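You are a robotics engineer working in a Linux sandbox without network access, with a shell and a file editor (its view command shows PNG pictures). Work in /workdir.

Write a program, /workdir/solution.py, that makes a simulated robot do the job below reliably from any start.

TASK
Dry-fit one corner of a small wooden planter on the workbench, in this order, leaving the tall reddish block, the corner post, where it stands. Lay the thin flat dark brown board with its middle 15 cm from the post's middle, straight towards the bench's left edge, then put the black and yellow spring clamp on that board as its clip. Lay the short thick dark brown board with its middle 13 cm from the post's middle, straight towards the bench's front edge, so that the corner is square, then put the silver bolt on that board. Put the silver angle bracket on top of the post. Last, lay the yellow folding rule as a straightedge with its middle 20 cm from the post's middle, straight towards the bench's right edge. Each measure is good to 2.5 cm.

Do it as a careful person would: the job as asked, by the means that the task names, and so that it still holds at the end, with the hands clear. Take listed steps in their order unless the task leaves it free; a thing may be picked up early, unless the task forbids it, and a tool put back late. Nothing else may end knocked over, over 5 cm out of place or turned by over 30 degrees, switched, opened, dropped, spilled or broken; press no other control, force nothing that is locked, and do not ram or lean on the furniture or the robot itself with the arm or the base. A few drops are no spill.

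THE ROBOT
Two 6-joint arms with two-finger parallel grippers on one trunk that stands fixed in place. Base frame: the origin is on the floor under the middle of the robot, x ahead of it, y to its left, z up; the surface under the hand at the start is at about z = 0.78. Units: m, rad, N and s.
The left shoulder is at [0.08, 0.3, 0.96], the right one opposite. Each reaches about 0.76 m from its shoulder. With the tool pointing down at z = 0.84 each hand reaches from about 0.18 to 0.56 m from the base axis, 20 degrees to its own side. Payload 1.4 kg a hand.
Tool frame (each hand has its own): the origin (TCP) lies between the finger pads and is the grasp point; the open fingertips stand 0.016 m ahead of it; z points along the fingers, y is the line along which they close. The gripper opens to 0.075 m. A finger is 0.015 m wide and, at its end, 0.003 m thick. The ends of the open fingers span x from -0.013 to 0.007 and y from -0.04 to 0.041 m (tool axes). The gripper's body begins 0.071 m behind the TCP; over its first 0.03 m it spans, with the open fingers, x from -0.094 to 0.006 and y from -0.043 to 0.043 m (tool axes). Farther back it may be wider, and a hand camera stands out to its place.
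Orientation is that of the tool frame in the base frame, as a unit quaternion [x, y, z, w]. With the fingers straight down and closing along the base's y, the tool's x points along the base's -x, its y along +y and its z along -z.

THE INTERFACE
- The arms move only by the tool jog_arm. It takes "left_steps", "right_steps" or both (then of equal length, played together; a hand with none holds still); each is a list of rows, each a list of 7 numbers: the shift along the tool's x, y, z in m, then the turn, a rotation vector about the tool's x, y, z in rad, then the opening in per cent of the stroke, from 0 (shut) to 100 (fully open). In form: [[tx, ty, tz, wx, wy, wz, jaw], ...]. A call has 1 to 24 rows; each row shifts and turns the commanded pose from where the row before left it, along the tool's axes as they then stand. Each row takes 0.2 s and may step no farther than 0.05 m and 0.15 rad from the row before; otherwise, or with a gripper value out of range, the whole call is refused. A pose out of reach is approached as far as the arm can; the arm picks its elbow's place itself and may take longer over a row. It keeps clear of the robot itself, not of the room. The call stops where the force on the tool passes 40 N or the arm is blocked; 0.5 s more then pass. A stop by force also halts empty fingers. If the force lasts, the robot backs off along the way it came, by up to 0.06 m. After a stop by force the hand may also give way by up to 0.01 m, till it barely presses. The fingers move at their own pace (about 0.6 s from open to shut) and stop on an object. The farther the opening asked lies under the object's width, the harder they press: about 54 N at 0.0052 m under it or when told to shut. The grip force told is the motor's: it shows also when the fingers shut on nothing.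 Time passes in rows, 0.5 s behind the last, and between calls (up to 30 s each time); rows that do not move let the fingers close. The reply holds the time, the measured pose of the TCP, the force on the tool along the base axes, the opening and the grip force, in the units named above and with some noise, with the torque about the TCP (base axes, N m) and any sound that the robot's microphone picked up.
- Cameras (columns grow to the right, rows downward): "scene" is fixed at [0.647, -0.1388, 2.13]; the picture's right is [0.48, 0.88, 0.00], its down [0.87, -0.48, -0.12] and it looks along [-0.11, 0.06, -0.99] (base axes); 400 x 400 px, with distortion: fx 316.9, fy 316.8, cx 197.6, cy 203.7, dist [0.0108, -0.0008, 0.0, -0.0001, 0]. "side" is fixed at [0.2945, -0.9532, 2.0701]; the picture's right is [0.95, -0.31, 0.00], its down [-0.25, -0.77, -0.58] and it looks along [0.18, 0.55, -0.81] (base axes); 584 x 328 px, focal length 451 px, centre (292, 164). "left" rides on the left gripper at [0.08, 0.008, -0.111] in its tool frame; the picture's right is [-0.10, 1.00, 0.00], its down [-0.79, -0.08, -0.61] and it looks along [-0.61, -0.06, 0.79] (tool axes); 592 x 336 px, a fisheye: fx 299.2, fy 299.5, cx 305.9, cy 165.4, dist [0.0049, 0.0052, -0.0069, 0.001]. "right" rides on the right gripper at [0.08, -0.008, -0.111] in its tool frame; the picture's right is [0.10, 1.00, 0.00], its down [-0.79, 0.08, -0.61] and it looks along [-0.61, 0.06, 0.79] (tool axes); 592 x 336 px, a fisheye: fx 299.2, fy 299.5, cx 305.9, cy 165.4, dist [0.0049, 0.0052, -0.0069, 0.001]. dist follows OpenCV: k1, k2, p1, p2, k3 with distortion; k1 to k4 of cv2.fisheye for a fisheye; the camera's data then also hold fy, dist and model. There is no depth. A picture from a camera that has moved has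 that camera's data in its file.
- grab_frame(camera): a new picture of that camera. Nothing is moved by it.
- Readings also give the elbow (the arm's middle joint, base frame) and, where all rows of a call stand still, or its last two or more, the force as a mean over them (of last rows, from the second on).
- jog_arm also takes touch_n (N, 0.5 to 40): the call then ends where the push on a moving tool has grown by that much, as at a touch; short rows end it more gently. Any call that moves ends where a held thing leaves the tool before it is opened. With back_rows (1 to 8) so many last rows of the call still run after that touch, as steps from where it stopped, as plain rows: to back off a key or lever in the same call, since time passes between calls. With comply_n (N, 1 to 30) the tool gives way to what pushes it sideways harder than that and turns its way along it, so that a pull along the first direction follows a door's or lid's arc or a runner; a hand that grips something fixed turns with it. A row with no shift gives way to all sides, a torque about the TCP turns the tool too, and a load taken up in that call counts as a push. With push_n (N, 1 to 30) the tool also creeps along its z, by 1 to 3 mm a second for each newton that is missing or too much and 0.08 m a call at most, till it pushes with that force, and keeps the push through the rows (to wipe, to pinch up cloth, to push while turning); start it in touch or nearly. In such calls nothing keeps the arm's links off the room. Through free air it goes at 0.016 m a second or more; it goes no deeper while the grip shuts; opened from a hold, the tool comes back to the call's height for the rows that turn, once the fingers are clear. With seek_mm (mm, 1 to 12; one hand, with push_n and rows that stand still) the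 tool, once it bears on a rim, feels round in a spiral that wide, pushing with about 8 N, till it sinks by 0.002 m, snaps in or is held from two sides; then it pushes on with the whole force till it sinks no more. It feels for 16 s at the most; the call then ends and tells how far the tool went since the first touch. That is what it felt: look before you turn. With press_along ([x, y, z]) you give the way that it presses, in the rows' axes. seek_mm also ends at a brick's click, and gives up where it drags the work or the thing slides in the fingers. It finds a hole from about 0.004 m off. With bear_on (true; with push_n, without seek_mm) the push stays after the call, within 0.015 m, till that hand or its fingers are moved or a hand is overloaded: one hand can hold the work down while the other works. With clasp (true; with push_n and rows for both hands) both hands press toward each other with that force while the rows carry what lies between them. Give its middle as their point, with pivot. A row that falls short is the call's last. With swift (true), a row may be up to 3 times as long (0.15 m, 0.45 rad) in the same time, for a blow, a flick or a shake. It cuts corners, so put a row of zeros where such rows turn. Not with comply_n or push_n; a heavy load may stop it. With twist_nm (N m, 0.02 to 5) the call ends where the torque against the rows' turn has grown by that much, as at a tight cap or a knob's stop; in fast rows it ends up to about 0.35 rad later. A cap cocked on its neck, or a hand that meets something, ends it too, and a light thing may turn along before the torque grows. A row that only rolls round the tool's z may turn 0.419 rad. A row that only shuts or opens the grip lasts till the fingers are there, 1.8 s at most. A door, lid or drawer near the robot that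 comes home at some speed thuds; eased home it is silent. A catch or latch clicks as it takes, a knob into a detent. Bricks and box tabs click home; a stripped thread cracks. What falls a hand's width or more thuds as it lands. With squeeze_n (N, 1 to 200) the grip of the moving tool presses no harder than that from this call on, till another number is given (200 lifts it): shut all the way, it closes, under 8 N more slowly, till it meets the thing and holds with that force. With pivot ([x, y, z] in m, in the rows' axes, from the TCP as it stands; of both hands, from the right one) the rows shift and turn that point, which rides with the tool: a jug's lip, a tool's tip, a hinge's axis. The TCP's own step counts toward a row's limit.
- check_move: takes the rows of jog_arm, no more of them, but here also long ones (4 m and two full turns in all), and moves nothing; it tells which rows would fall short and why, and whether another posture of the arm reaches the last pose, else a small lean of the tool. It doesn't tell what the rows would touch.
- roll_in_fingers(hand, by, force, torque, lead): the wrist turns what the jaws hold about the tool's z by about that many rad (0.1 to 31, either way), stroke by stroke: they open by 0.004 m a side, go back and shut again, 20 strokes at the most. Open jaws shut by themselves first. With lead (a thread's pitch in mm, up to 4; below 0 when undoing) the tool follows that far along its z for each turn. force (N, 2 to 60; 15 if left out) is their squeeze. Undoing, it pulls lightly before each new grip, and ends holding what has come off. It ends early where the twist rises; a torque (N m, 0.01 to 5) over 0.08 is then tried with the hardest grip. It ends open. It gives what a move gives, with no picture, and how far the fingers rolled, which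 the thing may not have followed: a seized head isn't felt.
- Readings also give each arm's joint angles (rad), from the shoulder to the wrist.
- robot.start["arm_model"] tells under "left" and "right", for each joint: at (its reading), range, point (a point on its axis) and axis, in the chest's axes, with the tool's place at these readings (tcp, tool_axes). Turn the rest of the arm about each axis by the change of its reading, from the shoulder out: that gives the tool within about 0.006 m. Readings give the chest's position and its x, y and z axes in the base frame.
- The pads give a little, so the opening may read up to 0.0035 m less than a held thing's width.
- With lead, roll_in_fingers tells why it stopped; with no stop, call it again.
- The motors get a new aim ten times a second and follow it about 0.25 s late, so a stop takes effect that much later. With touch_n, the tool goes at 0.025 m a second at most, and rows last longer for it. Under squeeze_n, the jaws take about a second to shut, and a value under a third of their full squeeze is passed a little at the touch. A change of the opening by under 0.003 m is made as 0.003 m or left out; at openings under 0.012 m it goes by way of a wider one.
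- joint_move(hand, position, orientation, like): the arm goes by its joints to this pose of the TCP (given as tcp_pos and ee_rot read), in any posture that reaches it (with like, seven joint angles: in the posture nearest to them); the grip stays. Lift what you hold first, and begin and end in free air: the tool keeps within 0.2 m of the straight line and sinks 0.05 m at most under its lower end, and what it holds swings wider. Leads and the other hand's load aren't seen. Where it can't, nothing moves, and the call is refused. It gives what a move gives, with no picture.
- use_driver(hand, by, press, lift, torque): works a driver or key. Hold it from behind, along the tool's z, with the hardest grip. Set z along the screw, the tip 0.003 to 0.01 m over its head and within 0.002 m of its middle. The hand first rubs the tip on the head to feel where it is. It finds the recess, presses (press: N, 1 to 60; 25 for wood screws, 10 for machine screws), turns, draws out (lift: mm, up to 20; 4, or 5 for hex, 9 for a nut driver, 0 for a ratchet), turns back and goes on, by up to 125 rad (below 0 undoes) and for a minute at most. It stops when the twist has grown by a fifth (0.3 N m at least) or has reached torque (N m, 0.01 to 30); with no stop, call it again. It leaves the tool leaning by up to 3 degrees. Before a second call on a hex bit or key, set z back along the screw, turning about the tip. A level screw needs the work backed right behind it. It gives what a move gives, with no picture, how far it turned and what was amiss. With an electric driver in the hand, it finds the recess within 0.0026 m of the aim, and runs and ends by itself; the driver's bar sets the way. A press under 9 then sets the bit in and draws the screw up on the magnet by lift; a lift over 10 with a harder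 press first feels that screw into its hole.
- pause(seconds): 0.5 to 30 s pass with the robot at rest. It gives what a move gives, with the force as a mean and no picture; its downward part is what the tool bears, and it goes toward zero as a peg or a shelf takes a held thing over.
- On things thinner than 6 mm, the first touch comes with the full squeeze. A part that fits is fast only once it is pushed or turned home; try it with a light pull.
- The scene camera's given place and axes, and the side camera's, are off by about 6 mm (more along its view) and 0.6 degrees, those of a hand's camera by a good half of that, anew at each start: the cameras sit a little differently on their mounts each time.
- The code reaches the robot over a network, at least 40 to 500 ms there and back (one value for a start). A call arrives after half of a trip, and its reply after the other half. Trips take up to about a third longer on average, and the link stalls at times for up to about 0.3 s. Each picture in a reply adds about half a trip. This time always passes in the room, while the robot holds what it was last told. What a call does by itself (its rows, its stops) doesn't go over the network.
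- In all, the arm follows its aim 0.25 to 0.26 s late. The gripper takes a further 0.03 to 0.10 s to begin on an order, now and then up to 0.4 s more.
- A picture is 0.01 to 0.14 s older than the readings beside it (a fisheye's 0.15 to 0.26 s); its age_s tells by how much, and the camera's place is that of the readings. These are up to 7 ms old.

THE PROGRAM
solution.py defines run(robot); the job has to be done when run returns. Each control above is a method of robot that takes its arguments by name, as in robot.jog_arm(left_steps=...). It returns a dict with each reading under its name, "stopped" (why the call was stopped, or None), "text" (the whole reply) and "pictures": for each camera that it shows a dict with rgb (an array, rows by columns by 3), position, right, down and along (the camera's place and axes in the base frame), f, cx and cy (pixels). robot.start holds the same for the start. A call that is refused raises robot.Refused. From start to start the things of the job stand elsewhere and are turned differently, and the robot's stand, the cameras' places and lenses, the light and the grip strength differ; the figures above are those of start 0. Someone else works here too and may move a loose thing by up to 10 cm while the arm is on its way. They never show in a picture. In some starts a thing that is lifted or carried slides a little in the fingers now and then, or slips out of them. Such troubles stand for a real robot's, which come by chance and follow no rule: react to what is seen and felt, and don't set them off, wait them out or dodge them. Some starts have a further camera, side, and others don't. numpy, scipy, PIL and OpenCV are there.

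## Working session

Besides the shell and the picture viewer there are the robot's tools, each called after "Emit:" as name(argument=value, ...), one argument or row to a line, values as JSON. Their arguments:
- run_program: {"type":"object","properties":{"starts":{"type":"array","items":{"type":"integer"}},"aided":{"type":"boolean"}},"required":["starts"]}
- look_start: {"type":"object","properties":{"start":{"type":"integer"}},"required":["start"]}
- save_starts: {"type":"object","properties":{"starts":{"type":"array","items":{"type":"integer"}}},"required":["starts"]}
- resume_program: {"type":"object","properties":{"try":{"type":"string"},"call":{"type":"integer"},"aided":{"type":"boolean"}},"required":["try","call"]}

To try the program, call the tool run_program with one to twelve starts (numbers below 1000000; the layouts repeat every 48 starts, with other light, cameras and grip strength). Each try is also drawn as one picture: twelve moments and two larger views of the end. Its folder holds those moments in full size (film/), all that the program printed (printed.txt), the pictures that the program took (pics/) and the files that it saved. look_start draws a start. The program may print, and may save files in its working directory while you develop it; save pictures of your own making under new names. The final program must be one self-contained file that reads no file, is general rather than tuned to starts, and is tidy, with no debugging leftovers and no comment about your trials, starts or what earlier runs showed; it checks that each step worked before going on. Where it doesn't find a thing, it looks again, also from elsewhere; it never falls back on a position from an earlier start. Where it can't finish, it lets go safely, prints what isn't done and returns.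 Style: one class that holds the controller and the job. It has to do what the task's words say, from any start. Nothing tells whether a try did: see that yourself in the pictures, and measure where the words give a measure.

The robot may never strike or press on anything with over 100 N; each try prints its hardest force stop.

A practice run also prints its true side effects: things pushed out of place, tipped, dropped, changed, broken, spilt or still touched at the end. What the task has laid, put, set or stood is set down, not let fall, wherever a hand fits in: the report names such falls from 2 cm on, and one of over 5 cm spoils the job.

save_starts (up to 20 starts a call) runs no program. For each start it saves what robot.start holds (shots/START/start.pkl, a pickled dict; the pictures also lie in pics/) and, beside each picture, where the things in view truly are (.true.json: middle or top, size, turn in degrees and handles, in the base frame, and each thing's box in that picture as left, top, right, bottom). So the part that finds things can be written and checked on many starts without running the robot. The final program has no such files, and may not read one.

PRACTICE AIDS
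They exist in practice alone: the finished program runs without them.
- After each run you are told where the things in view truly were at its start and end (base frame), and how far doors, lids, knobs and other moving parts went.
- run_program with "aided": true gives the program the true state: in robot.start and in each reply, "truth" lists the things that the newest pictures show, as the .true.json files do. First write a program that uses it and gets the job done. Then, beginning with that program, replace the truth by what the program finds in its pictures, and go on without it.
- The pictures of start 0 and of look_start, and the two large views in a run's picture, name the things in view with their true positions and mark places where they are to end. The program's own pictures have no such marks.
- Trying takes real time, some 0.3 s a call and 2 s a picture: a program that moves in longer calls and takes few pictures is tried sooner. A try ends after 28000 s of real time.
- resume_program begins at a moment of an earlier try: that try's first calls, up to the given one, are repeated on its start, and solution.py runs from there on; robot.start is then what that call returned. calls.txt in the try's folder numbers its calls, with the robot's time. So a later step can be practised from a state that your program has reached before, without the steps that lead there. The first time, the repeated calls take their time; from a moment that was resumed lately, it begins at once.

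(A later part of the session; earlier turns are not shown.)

```bash
cd /workdir; cat src/1_* src/2_* src/3_*
```

```text
"""Dry-fit one corner of a planter with a two-armed robot.

The overhead camera gives a map of the bench. Every picture of a hand camera is
laid over that map, which tells where the hand truly is and calibrates the arm.
The things are found by fitting their outlines to the pictures, and every move
is planned against their shapes. After each step the bench is measured again.
"""
from contextlib import suppress
from functools import cache
from itertools import combinations, product
from types import SimpleNamespace as Record

import cv2
import numpy as np
from scipy.sparse.csgraph import dijkstra
from scipy.spatial import ConvexHull
from scipy.spatial.transform import Rotation

SIDES = ("left", "right")
JOINTS = [0, 1, 3, 4, 5, 6]
BENCH_Z, BENCH_SIZE = 0.78, np.array([0.69, 1.19])
STROKE, NUDGE_OPENING, PUSH_TILTS = 0.075, 0.013, np.radians([41, 47])
FINGERS_DOWN = np.diag([-1.0, 1.0, -1.0])

# How far each joint trails its aim through weight and through friction, and how far its turn moves the hand.
SAG = np.array([0.0, -0.003, -0.0025, -0.0025, 0.0, 0.0])
SLACK = np.array([0.0045, 0.014, 0.0085, 0.0065, 0.0055, 0.005])
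LEVERS = np.array([0.55, 0.55, 0.35, 0.25, 0.2, 0.12])

# Sections of a finger from its tip back: tool z, rearmost tool x, thickness.
FINGER = np.array([[0.016, -0.009, 0.003], [0.0, -0.020, 0.005], [-0.012, -0.027, 0.007],
                   [-0.025, -0.035, 0.0105], [-0.04, -0.055, 0.0165], [-0.054, -0.094, 0.023],
                   [-0.068, -0.094, 0.0235]])
FINGER_FRONT, CAMERA_POINTS = 0.006, 8

# The map of the bench: its first cell, the size of a cell and the number of cells.
MAP_ORIGIN, MAP_CELL, MAP_SHAPE = np.array([0.2, -0.66]), 0.002, (400, 680)

# The calibration vector: the overhead camera's error (x, y, turn, scale), then for each
# arm its joints' offsets, its camera's seat and the play of its joints in this posture.
OFFSET = {"left": slice(4, 10), "right": slice(22, 28)}
SEAT = {"left": slice(10, 16), "right": slice(28, 34)}
PLAY = {"left": slice(16, 22), "right": slice(34, 40)}
ARM_SPREAD = [0.022, 0.012, 0.014, 0.055, 0.03, 0.04] + [0.0035] * 3 + [0.006] * 3 + [0.007] * 6
SPREAD = np.array([0.014, 0.014, 0.004, 0.007] + ARM_SPREAD * 2)

# Colour classes, and the planes of a picture's feature stack that hold them.
WALNUT, CHERRY, YELLOW, BLACK, SILVER = range(5)


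def frame(position, rotation=np.eye(3)):
    position, rotation = np.asarray(position, float), np.asarray(rotation, float)
    pose = np.zeros(np.broadcast_shapes(position.shape[:-1], rotation.shape[:-2]) + (4, 4))
    pose[..., :3, :3], pose[..., :3, 3], pose[..., 3, 3] = rotation, position, 1.0
    return pose


def turn(axis, angle):
    angle = np.asarray(angle, float)
    vectors = angle.reshape(-1, 1) * np.asarray(axis, float)
    return Rotation.from_rotvec(vectors).as_matrix().reshape(angle.shape + (3, 3))


def flat_pose(x, y, z, yaw):
    x, y, z, yaw = np.broadcast_arrays(x, y, z, yaw)
    return frame(np.stack([x, y, z], -1), turn([0, 0, 1], yaw))


def tool_axes(yaw, tilt=0.0, lean=0.0):
    """Fingers down, leant along the way they close, tilted ahead, then turned."""
    return turn([0, 0, 1], yaw) @ turn([0, -1, 0], tilt) @ turn([1, 0, 0], lean) @ FINGERS_DOWN


def yaw_of(pose):
    return np.arctan2(pose[..., 1, 0], pose[..., 0, 0])


def inverse(pose):
    rotation = np.swapaxes(pose[..., :3, :3], -1, -2)
    return frame(-(rotation @ pose[..., :3, 3:])[..., 0], rotation)


def carry(pose, points):
    """Points (n, 3) in the frames of one or many poses."""
    return np.asarray(points) @ np.swapaxes(pose[..., :3, :3], -1, -2) + pose[..., None, :3, 3]


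def shifted(pose, shift):
    return frame(pose[..., :3, 3] + shift, pose[..., :3, :3])


def displaced(pose, change):
    return frame(pose[:3, 3] + change[:3], Rotation.from_rotvec(change[3:]).as_matrix() @ pose[:3, :3])


def change_between(first, second):
    rotation = Rotation.from_matrix(second[:3, :3] @ first[:3, :3].T)
    return np.r_[second[:3, 3] - first[:3, 3], rotation.as_rotvec()]


def gap_between(first, second):
    return np.linalg.norm(first[..., :3, 3] - second[..., :3, 3], axis=-1)


def unit(vectors):
    return vectors / (np.linalg.norm(vectors, axis=-1, keepdims=True) + 1e-12)


def ramp(value, zero, one):
    return np.clip((value - zero) / (one - zero), 0.0, 1.0)


def blur(image, sigma, sigma_along=None):
    return cv2.GaussianBlur(image, (0, 0), sigma_along or sigma, sigmaY=sigma)


def sample(image, pixels):
    """An image's values at any array of pixel places, zero outside it."""
    flat = np.asarray(pixels, np.float32).reshape(-1, 2)
    rows = np.pad(flat, ((0, 512 - len(flat) % 512), (0, 0))).reshape(-1, 512, 2)
    values = cv2.remap(image, rows, None, cv2.INTER_LINEAR).reshape((-1,) + image.shape[2:])
    return values[:len(flat)].reshape(pixels.shape[:-1] + image.shape[2:])


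def block(*ranges):
    return np.stack(np.meshgrid(*ranges, indexing="ij"), -1).reshape(-1, len(ranges)).astype(float)


def rod(start, end, half_width, half_height, sides=8):
    """Corners of a level prism between two points."""
    across = unit(np.cross(np.subtract(end, start), [0, 0, 1.0]))
    angles = (np.arange(sides) + (0.5 if sides % 4 == 0 else 0.0)) * 2 * np.pi / sides
    ring = np.outer(np.cos(angles), across) * half_width + np.outer(np.sin(angles), [0, 0, half_height])
    return np.vstack([ring + start, ring + end])


def plank(length, width, height, colour):
    """A model: its coloured convex parts, its grips (a point, the way to close, the width), and its
    marks, which are points that show fine detail, each followed by six plain points round it."""
    spots = np.linspace(-1, 1, 9) * min(length / 2 - 0.014, 0.066)
    grips = [((x, 0, 0), way, span) for x in spots for way, span in (((0, 1, 0), width), ((0, 0, 1), height))]
    return [(block(*np.outer([length, width, height], [-0.5, 0.5])), colour)], grips, []


def spring_clamp():
    parts = [(block((0.059, 0.078), (-0.0065, 0.0065), (-0.011, 0.011)), YELLOW)]
    for sign in (-1, 1):
        spine = [(x, sign * y, 0) for x, y in
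                 ((0.066, 0.011), (0.048, 0.019), (0.008, 0.021), (-0.026, 0.0255), (-0.066, 0.036))]
        parts.append((rod((-0.028, 0.0365 * sign, 0), (-0.074, 0.04 * sign, 0), 0.0075, 0.012), YELLOW))
        parts += [(rod(start, end, 0.007, 0.012), BLACK) for start, end in zip(spine, spine[1:])]
    handles = [((-0.045, 0.0355 * sign, 0), (0.14 * sign, 0.99, 0), 0.016) for sign in (-1, 1)]
    return parts, [((0.018, 0, 0), (0, 1, 0), 0.057)] + handles, []


def bolt():
    parts = [(rod((-0.029, 0, 0), (-0.021, 0, 0), 0.0098, 0.0098, 6), SILVER),
             (rod((-0.021, 0, -0.0005), (0.029, 0, -0.003), 0.005, 0.005), SILVER)]
    beyond = block((-0.042, 0.042), (0,), (-0.006,))
    marks = [[(x, 0, 0), *beyond, *block((x - 0.006, x + 0.006), (-0.019, 0.019), (-0.006,))]
             for x in np.linspace(-0.024, 0.024, 5)]
    return parts, [((-0.003, 0, -0.0015), (0, 1, 0), 0.01), ((0, 0, -0.002), (1, 0, 0), 0.058)], marks


def angle_bracket():
    parts = [(block((-0.027, 0.03), (-0.02, 0.02), (0, 0.003)), SILVER),
             (block((-0.03, -0.027), (-0.02, 0.02), (0, 0.06)), SILVER)]
    grips = [((-0.0285, 0, 0.042), (1, 0, 0), 0.003), ((0.012, 0, 0.0015), (0, 0, 1), 0.003),
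             ((-0.0285, 0, 0.036), (0, 1, 0), 0.04), ((-0.0285, 0, 0.016), (0, 1, 0), 0.04)]
    ring = 0.007 * np.array([(0, 0)] + [(np.cos(angle), np.sin(angle)) for angle in np.arange(0.5, 6) * np.pi / 3])
    holes = (np.array([(0.024, -0.008), (0.038, 0.008), (0.052, -0.008)])[:, None] + ring).reshape(-1, 2)
    marks = [(along - 0.03, across, 0.002) for along, across in holes]
    marks += [(-0.0285, across, along) for along, across in holes]
    return parts, grips, marks


# The directions for which it is worked out what a thing hides of itself.
SIGHT_LINES = unit(block(np.arange(-5.9, 6.2), np.arange(-5.8, 6.3), (2.1, 4.7, 11.3)))

# Each thing's parts and grips, and the rotation vectors of the ways in which it may lie.
AS_IS, ON_SIDE, ON_OTHER_SIDE = (0, 0, 0), (np.pi / 2, 0, 0), (-np.pi / 2, 0, 0)
ON_OTHER_LEG, AS_ROOF = (np.pi / 2 ** 0.5, 0, np.pi / 2 ** 0.5), (0, 3 * np.pi / 4, 0)
MODELS = {
    "thin board": (plank(0.16, 0.06, 0.02, WALNUT), [AS_IS, ON_SIDE]),
    "post": (plank(0.1, 0.08, 0.13, CHERRY), [AS_IS]),
    "thick board": (plank(0.11, 0.05, 0.04, WALNUT), [AS_IS, ON_SIDE]),
    "rule": (plank(0.233, 0.017, 0.034, YELLOW), [AS_IS, ON_SIDE]),
    "clamp": (spring_clamp(), [AS_IS]),
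    "bracket": (angle_bracket(), [AS_IS, ON_OTHER_LEG, ON_SIDE, ON_OTHER_SIDE, AS_ROOF]),
    "bolt": (bolt(), [AS_IS]),
}

# The job in its order. A thing goes on another one, or on the bench at an offset from the
# post (ahead, to the left) with its length along that offset.
STEPS = {"thin board": (0.0, 0.15), "clamp": "thin board", "thick board": (-0.13, 0.0),
         "bolt": "thick board", "bracket": "post", "rule": (0.0, -0.2)}

# The score of a fit that shows a thing beyond doubt in one close view.
PROOF = {**dict.fromkeys(MODELS, 0.38), "bracket": 0.41, "bolt": 0.52}

# The point of a thing that goes over the middle of the one it is put on.
SEATS = {"clamp": (0.0, 0.013), "bolt": (-0.003, 0.0), "bracket": (-0.003, 0.0)}

# Where the left hand goes to look over the bench (the right one mirrored): x, y, z, turn, tilt.
LOOKOUTS = [(0.4, 0.28, 0.97, -0.17, 0.0), (0.47, 0.26, 0.975, -1.66, 0.09),
            (0.41, 0.1, 0.98, 0.96, 0.09), (0.52, 0.18, 0.98, -0.35, 0.42)]


class Setback(Exception):
    """A move didn't go as planned, so the bench has to be looked at again."""


class PlanterCorner:
    """The controller and the job."""

    def __init__(self, robot):
        self.robot, self.reply = robot, robot.start
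        self.random = np.random.default_rng(0)
        self.calibration, self.doubt = np.zeros(len(SPREAD)), np.diag(SPREAD ** 2)
        self.arms = {side: self.build_arm(side) for side in SIDES}
        self.things = {name: self.build_thing(name) for name in MODELS}
        rows, columns = np.indices(MAP_SHAPE) * MAP_CELL
        self.cells = np.dstack([rows + MAP_ORIGIN[0], columns + MAP_ORIGIN[1], 0 * rows + BENCH_Z])
        self.overhead = self.given_pose(robot.start["pictures"]["scene"])
        self.trunk = self.crate(np.eye(4), (-0.3, -0.37, 0), (0.11, 0.37, 0.93))
        self.bench = self.map = self.scene = None
        self.clutter, self.done = [], set()

    # ------------------------------------------------------------------ shapes

    def build_thing(self, name):
        """A thing's record. It is upset if it may lie another way up, and fallen if it has left the fingers."""
        model, ways = MODELS[name]
        shapes = [self.build_shape(*model, way) for way in ways]
        return Record(name=name, shapes=shapes, shape=shapes[0], pose=None, checked=False, touched=False,
                      upset=False, fallen=False, moves=0, looks=0, misses=[])

    def build_shape(self, parts, grips, marks, way):
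        """A thing lying one way, with its origin under its middle."""
        rotation = Rotation.from_rotvec(way).as_matrix()
        corners = np.vstack([part for part, _ in parts]) @ rotation.T
        low, high = corners.min(0), corners.max(0)
        move = frame([*-(low + high)[:2] / 2, -low[2]], rotation)
        parts = [(carry(move, part), colour) for part, colour in parts]
        shape = Record(parts=parts, size=high - low, edges=self.edge_samples(parts),
                       boxes=np.array([[part.min(0), part.max(0)] for part, _ in parts]),
                       marks=carry(move, np.reshape(marks, (-1, 7, 3))), period=np.pi if len(parts) == 1 else 2 * np.pi)
        shape.edges_shown = self.unhidden(parts, shape.edges.points, 0.004)
        shape.marks_shown = self.unhidden(parts, shape.marks[:, 0], 0.012)
        shape.skin = np.vstack([shape.edges.points[::2]] + [
            block(*[np.arange(start + 0.008, end - 0.004, 0.014) for start, end in box.T[:2]], box[:1, 2])
            for box in shape.boxes])
        shape.grasps = self.build_grasps(shape, [(carry(move, [point])[0], rotation @ closing, width)
                                                 for point, closing, width in grips])
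        return shape

    @staticmethod
    def edge_samples(parts):
        """Points along the parts' edges, with the faces that meet there."""
        hulls, found = [ConvexHull(part) for part, _ in parts], []
        spacing = np.clip(np.ptp(np.vstack([part for part, _ in parts]), axis=0).max() / 18, 0.003, 0.008)
        for hull, (part, colour) in zip(hulls, parts):
            for face, neighbours in enumerate(hull.neighbors):
                for other in neighbours[neighbours > face]:
                    first, second = hull.equations[[face, other], :3]
                    if first @ second > 0.99:
                        continue
                    start, end = part[np.intersect1d(hull.simplices[face], hull.simplices[other])]
                    length = np.linalg.norm(end - start)
                    count = int(np.ceil(length / spacing))
                    for point in start + np.outer((np.arange(count) + 0.5) / count, end - start):
                        if not any((rest.equations @ [*point, 1]).max() < 0.001 for rest in hulls if rest is not hull):
                            found.append((point, (end - start) / count, first, second, colour))
        return Record(**dict(zip(("points", "steps", "first", "second", "colours"), map(np.array, zip(*found)))))

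    @staticmethod
    def unhidden(parts, points, depth):
        """For each sight line, which of some points the parts cover by less than some depth."""
        shown = True
        for part, _ in parts:
            planes = ConvexHull(part).equations
            rates = (SIGHT_LINES @ planes[:, :3].T)[:, None]
            crossings = -(points @ planes[:, :3].T + planes[:, 3] + 0.0005) / rates
            enters, leaves = np.where(rates < 0, crossings, 0).max(2), np.where(rates > 0, crossings, np.inf).min(2)
            shown &= leaves < enters.clip(depth)
        return shown

    def build_grasps(self, shape, grips):
        """Ways to take a thing, in its own frame: the tool's pose as it closes and once it holds."""
        index, flip, tilt, lean, skew, spare, depth = block(
            range(len(grips)), (0, np.pi), np.radians(np.arange(-24, 61, 6)), np.arange(-4, 5) * 0.15,
            np.arange(-3, 4) * 0.3, (0.034, 0.014), (0.016, 0.006)).T
        points, closing, widths = (np.array(column)[index.astype(int)] for column in zip(*grips))
        openings = np.minimum(widths + spare + 0.02 * np.hypot(skew, lean), STROKE)
        floor = np.clip(0.25 * points[:, 2] - 0.0005, 0.001, 0.004) + 0.0075 * np.abs(np.sin(tilt))
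        room = (points[:, 2] - floor - openings / 2 * np.abs(np.sin(lean))) / np.cos(tilt)
        beyond = np.minimum(depth, room)
        swing = np.abs(skew) * (shape.size[0] / 2 + np.abs(points[:, 0]))
        aligns = (np.abs(lean) < 0.31) & (np.abs(tilt * lean) < 0.065) & (skew * lean == 0)
        aligns &= swing <= 0.045 * (widths < 0.045)
        aligns |= (widths < 0.005) & (np.hypot(lean, skew / 1.5) < 0.7)
        costs = (2 * (tilt - 0.1) ** 2 + (np.hypot(*points.T[:2]) / 0.045) ** 2 + 14 * np.abs(lean) + 8 * np.abs(skew)
                 + 1.5 * (spare < 0.02) + 1.5 * (depth < 0.01) + 1.5 * (np.abs(closing[:, 0]) > 0.9)
                 + 40 * np.abs(skew) * (widths > 0.0195))
        yaw = np.arctan2(closing[:, 1], closing[:, 0]) - np.pi / 2 + flip
        poses, holds = (frame(points, axes) @ frame(np.c_[0 * yaw + 0.0015, 0 * yaw, beyond - FINGER[0, 0]])
                        for axes in (tool_axes(yaw + skew, tilt, lean), tool_axes(yaw, tilt)))
        usable = aligns & (np.abs(closing[:, 2]) < 0.1) & (widths < 0.065) & (room > 0.012 * (depth < 0.01))
        hand = carry(poses[usable], self.hand_points(openings[usable])).astype(np.float32)
        free = (hand[..., 2].min(1) > 0) & (hand[:, -CAMERA_POINTS:, 2].min(1) > 0.008)
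        free &= self.distance(shape.boxes, hand).min(1) > 0.003
        usable[usable] = free
        return Record(poses=poses[usable], holds=holds[usable], widths=widths[usable], openings=openings[usable],
                      costs=costs[usable], exits=self.exits_from(shape, poses[usable], hand[free]))

    def exits_from(self, shape, poses, hand):
        """For each grasp, the shifts straight up and back along the fingers that take the hand clear of the thing."""
        outline = np.array([[shape.boxes[:, 0].min(0), shape.boxes[:, 1].max(0)]])
        exits = []
        for ways in (np.tile([0, 0, 1.0], (len(poses), 1)), unit([0, 0, 0.3] - poses[:, :3, 2])):
            lengths = np.full((len(poses), 1), 0.035)
            for _ in range(8):
                lengths[self.distance(outline, hand + (ways * lengths)[:, None]).min(1) < 0.016] += 0.008
            exits.append(ways * lengths)
        return np.stack(exits, 1)

    @staticmethod
    def hand_points(opening):
        """Points on the fingers, the gripper's body and last the camera, in the tool frame."""
        depths = np.array([0.016, 0.008, 0, -0.012, -0.025, -0.04, -0.054, -0.068])
        rears, thicknesses = (np.interp(-depths, -FINGER[:, 0], FINGER[:, column]) for column in (1, 2))
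        fingers = np.vstack([block(np.linspace(rear, FINGER_FRONT, int((FINGER_FRONT - rear) / 0.02) + 2),
                                   (-thick, -1e-6, 1e-6, thick), (z,))
                             for z, rear, thick in zip(depths, rears, thicknesses)])
        body = block(np.linspace(-0.096, 0.006, 5), np.linspace(-0.043, 0.043, 4), (-0.07, -0.097))
        stalk, camera = block((0.02, 0.045), (0,), (-0.12,)), block((0.07, 0.1), (-0.022, 0.022), (-0.105, -0.138))
        points = np.vstack([fingers, body, stalk, camera])
        outward = np.sign(points) * [0, 0.5, 0] * (np.arange(len(points)) < len(fingers))[:, None]
        return points + np.multiply.outer(opening, outward)

    def arm_spheres(self, arm, joints, opening):
        """Spheres that cover an arm from its elbow on, the wrist's first."""
        tool, places = self.chain(arm, joints)
        wrist = carry(tool, [arm.wrist + [0, 0, 0.045], arm.wrist])
        shares = np.linspace(0, 1, 6)[:, None]
        forearm = places[..., 3:4, :] * (1 - shares) + places[..., 2:3, :] * shares
        hand = carry(tool, self.hand_points(opening))
        radii = np.r_[0.04, 0.05, 0.05, [0.045] * 5, np.zeros(hand.shape[-2])]
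        return np.concatenate([wrist, forearm, hand], -2), radii

    @staticmethod
    def distance(boxes, points):
        """How far points lie outside the nearest of some boxes."""
        nearest = np.inf
        for low, high in boxes:
            x, y, z = (np.maximum(low[k] - points[..., k], points[..., k] - high[k]) for k in range(3))
            outside = np.sqrt(np.maximum(x, 0) ** 2 + np.maximum(y, 0) ** 2 + np.maximum(z, 0) ** 2)
            nearest = np.minimum(nearest, outside + np.minimum(np.maximum(np.maximum(x, y), z), 0))
        return nearest

    def clearance(self, points, bodies, radii=0.0):
        """For each of many sets of points, the gap to the nearest body, up to 6 cm."""
        gaps = np.full(len(points), 0.06)
        low, high = (points - np.reshape(radii, (-1, 1))).min(1), (points + np.reshape(radii, (-1, 1))).max(1)
        for body in bodies:
            corners = carry(body.pose, block(*np.c_[body.shape.boxes[:, 0].min(0), body.shape.boxes[:, 1].max(0)]))
            near = np.maximum(corners.min(0) - high, low - corners.max(0)).max(1) < gaps
            if near.any():
                local = (points[near] - body.pose[:3, 3]) @ body.pose[:3, :3]
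                gaps[near] = np.minimum(gaps[near], (self.distance(body.shape.boxes, local) - radii).min(1))
        return gaps

    @staticmethod
    def crate(pose, low, high):
        return Record(name="obstacle", pose=pose, shape=Record(boxes=np.array([[low, high]], float)))

    def bodies(self, *left_out):
        """All that is known to stand on the bench, but for the things named."""
        return [thing for thing in self.things.values()
                if thing.pose is not None and thing.name not in left_out] + self.clutter

    def on_bench(self, points, margin):
        low, high = self.bench
        return ((points[..., :2] > low + margin) & (points[..., :2] < high - margin)).all(-1)

    # ------------------------------------------------------------------ kinematics

    def build_arm(self, side):
        """The arm's joints at zero readings, and its camera's place on the tool."""
        start = self.robot.start
        model = start["arm_model"][side]
        points = np.array(model["point"])[JOINTS] + start["chest position"]
        axes = unit(np.array(model["axis"])[JOINTS])
        tool = frame(np.add(model["tcp"], start["chest position"]), np.transpose(model["tool_axes"]))
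        for j, angle in enumerate(np.array(model["at"])[JOINTS]):
            rotation = turn(axes[j], -angle)
            undo = frame(points[j] - rotation @ points[j], rotation)
            points[j:], axes[j:], tool = carry(undo, points[j:]), axes[j:] @ rotation.T, undo @ tool
        tool[:3, :3] = np.round(tool[:3, :3])
        wrist = np.array([points[5, 0], points[4, 1], points[4, 2]])
        arm = Record(side=side, sign=1 if side == "left" else -1, points=points, axes=np.round(axes),
                     tool=tool, wrist=carry(inverse(tool), [wrist])[0],
                     limits=np.array(model["range"])[JOINTS], opening=STROKE, held=None, grip=None, way_out=None)
        arm.aim = self.chain(arm, self.read_joints(arm))[0]
        arm.camera = inverse(arm.aim) @ self.given_pose(start["pictures"][side])
        return arm

    @staticmethod
    def chain(arm, joints):
        """The tool's pose and the joints' places for one or many postures."""
        pose, places = frame(np.zeros(joints.shape[:-1] + (3,))), []
        for j in range(6):
            places.append(carry(pose, arm.points[j:j + 1]))
            rotation = turn(arm.axes[j], joints[..., j])
            pose = pose @ frame(arm.points[j] - rotation @ arm.points[j], rotation)
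        return pose @ arm.tool, np.concatenate(places, -2)

    def solve(self, arm, poses):
        """Postures for tool poses, and how much reach is left (below zero: out of reach)."""
        x_axis, z_axis = poses[..., :3, 0], poses[..., :3, 2]
        base, shoulder, elbow, bend_point, hand_point = arm.points[:5]
        wrist = carry(poses, [arm.wrist])[..., 0, :] - [base[0], base[1], shoulder[2]]
        heading = np.arctan2(wrist[..., 1], wrist[..., 0])
        outward = np.stack([np.cos(heading), np.sin(heading), 0 * heading], -1)
        pitch = np.arctan2((z_axis * outward).sum(-1), z_axis[..., 2]) % (2 * np.pi)
        link = hand_point[2] - bend_point[2]
        out = (wrist * outward).sum(-1) - (shoulder - base)[0] - link * np.sin(pitch)
        up = wrist[..., 2] - link * np.cos(pitch)
        upper, lower = np.linalg.norm(elbow - shoulder), np.linalg.norm(bend_point - elbow)
        span = np.hypot(out, up)
        bend = np.arccos(np.clip((span ** 2 - upper ** 2 - lower ** 2) / (2 * upper * lower), -1, 1))
        raised = np.arctan2(out, up) - np.arctan2(lower * np.sin(bend), upper + lower * np.cos(bend))
        folded = bend + np.arctan2(*(bend_point - elbow)[[0, 2]] * [-1, 1])
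        swing = np.arcsin(np.clip(np.cross(outward, z_axis)[..., 2], -1, 1))
        pivot = outward * np.cos(pitch)[..., None] - np.sin(pitch)[..., None] * [0, 0, 1]
        roll = np.arctan2((np.cross(pivot, x_axis) * z_axis).sum(-1), (pivot * x_axis).sum(-1))
        joints = np.stack([-arm.sign * heading, raised, folded, pitch - raised - folded,
                           np.pi / 2 + arm.sign * swing, -arm.sign * roll], -1)
        return joints, np.minimum(upper + lower - span, 0.1 * self.joint_room(arm, joints))

    def joint_room(self, arm, joints):
        """How far the postures are from the nearest stop that the motors keep to."""
        read = joints - self.calibration[OFFSET[arm.side]]
        return np.minimum(read - arm.limits[:, 0], arm.limits[:, 1] - read).min(-1)

    def read_joints(self, arm):
        return np.array(self.reply[arm.side + "_joint angles"])[JOINTS]

    def joint_error(self, arm, calibration=None):
        calibration = self.calibration if calibration is None else calibration
        return calibration[OFFSET[arm.side]] + calibration[PLAY[arm.side]]

    def posture(self, arm):
        """An arm's true joint angles, as far as the calibration knows them."""
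        return self.read_joints(arm) + self.joint_error(arm)

    def tool_pose(self, arm):
        return self.chain(arm, self.posture(arm))[0]

    def grip_width(self, arm):
        return self.reply[arm.side + "_grip_width"]

    # ------------------------------------------------------------------ motion

    @staticmethod
    def rows_through(arm, aims):
        """Rows that take the arm's aim through these poses, none of them too long."""
        rows = []
        for aim in aims:
            start, change = arm.aim, change_between(arm.aim, aim)
            count = int(max(np.linalg.norm(change[:3]) / 0.048, np.linalg.norm(change[3:]) / 0.146)) + 1
            for share in np.arange(1, count + 1) / count:
                step = inverse(arm.aim) @ displaced(start, share * change)
                rows.append(np.r_[step[:3, 3], Rotation.from_matrix(step[:3, :3]).as_rotvec(),
                                  min(100 * arm.opening / STROKE, 100)].tolist())
                arm.aim = displaced(start, share * change)
        return rows

    def jog(self, aims):
        """Play a list of aims for each side given."""
        rows = {side + "_steps": self.rows_through(self.arms[side], path) for side, path in aims.items()}
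        count, trouble = max(map(len, rows.values())), None
        for steps in rows.values():
            steps += [[0.0] * 6 + steps[-1][6:]] * (count - len(steps))
        for first in range(0, count, 24):
            try:
                self.reply = self.robot.jog_arm(**{key: steps[first:first + 24] for key, steps in rows.items()})
                trouble = self.reply["stopped"]
            except self.robot.Refused as refusal:
                trouble = str(refusal)
            if trouble:
                break
        for arm in map(self.arms.get, aims):
            if trouble or gap_between(arm.aim, self.chain(arm, self.read_joints(arm))[0]) > 0.045:
                self.reset_aim(arm)
        if trouble:
            raise Setback(trouble)

    def reset_aim(self, arm):
        """Tell an arm to stay just where it is, so that its aim is known again."""
        position, orientation, angles = (self.reply[arm.side + key] for key in ("_tcp_pos", "_ee_rot", "_joint angles"))
        arm.aim = self.chain(arm, self.read_joints(arm))[0]
        with suppress(self.robot.Refused):
            self.reply = self.robot.joint_move(hand=arm.side, position=position, orientation=orientation, like=angles)

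    def paced(self, arm, postures, pace):
        """A posture for each row of a joint path that starts and ends gently and goes at most `pace` m a row."""
        fine = np.vstack([np.linspace(a, b, 30) for a, b in zip(postures, postures[1:])])
        shifts = np.linalg.norm(np.diff(self.chain(arm, fine)[0][:, :3, 3], axis=0), axis=1)
        rows = np.r_[0, np.cumsum(np.maximum(shifts, np.abs(np.diff(fine, axis=0)).max(1) / 3.5) / pace + 1e-9)]
        count = int(rows[-1]) + 2
        weights = np.minimum(np.minimum(np.arange(count) + 1, count - np.arange(count)) / 2, 1)
        marks = np.cumsum(weights) / weights.sum() * rows[-1]
        return np.stack([np.interp(marks, rows, column) for column in fine.T], -1)

    def aims_along(self, arm, path, pace):
        """Aims that take an arm along a joint path, running ahead of each joint by as much as it trails."""
        read = self.read_joints(arm)
        postures = self.paced(arm, np.vstack([read, np.array(path[1:]) - self.joint_error(arm)]), pace)
        lead = self.solve(arm, arm.aim)[0] - read - SAG
        lead[1:4] += (np.clip(lead[2], -0.02, 0.02) - lead[2]) * np.array([-0.5, 1, -0.5])
        slack = np.maximum(SLACK, lead * np.clip(3 * (postures[-1] - read) / SLACK, -1, 1))
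        for posture, step in zip(postures, np.diff(postures, axis=0, prepend=[read])):
            lead = np.clip(lead + 6 * step, -slack, slack)
            posture += SAG + lead
        return self.chain(arm, postures)[0]

    def follow(self, paths, pace=0.035):
        """Take arms along joint paths through free air, given by side."""
        for play in map(PLAY.get, paths):
            self.calibration[play], self.doubt[play], self.doubt[:, play] = 0, 0, 0
            self.doubt[play, play] = np.diag(SPREAD[play] ** 2)
        self.jog({side: self.aims_along(self.arms[side], path, pace) for side, path in paths.items()})

    def glide(self, arm, goal, pace=0.015):
        """Move the tool straight to a pose near by. Returns how far from it the tool stays."""
        start = self.tool_pose(arm)
        line = np.array([displaced(start, share * change_between(start, goal)) for share in np.linspace(0, 1, 12)])
        self.jog({arm.side: self.aims_along(arm, self.solve(arm, line)[0], pace)})
        return gap_between(self.tool_pose(arm), goal)

    def settle(self, arm, goal, pace=0.015):
        """Glide to a pose and mend a small miss, unless the tool is held up."""
        for _ in range(4):
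            before, gap = self.tool_pose(arm), self.glide(arm, goal, pace)
            if not 0.003 < gap < 0.014 or gap_between(before, self.tool_pose(arm)) < 0.001:
                break
        return gap

    def set_fingers(self, arm, opening):
        arm.opening = opening
        self.jog({arm.side: [arm.aim]})
```

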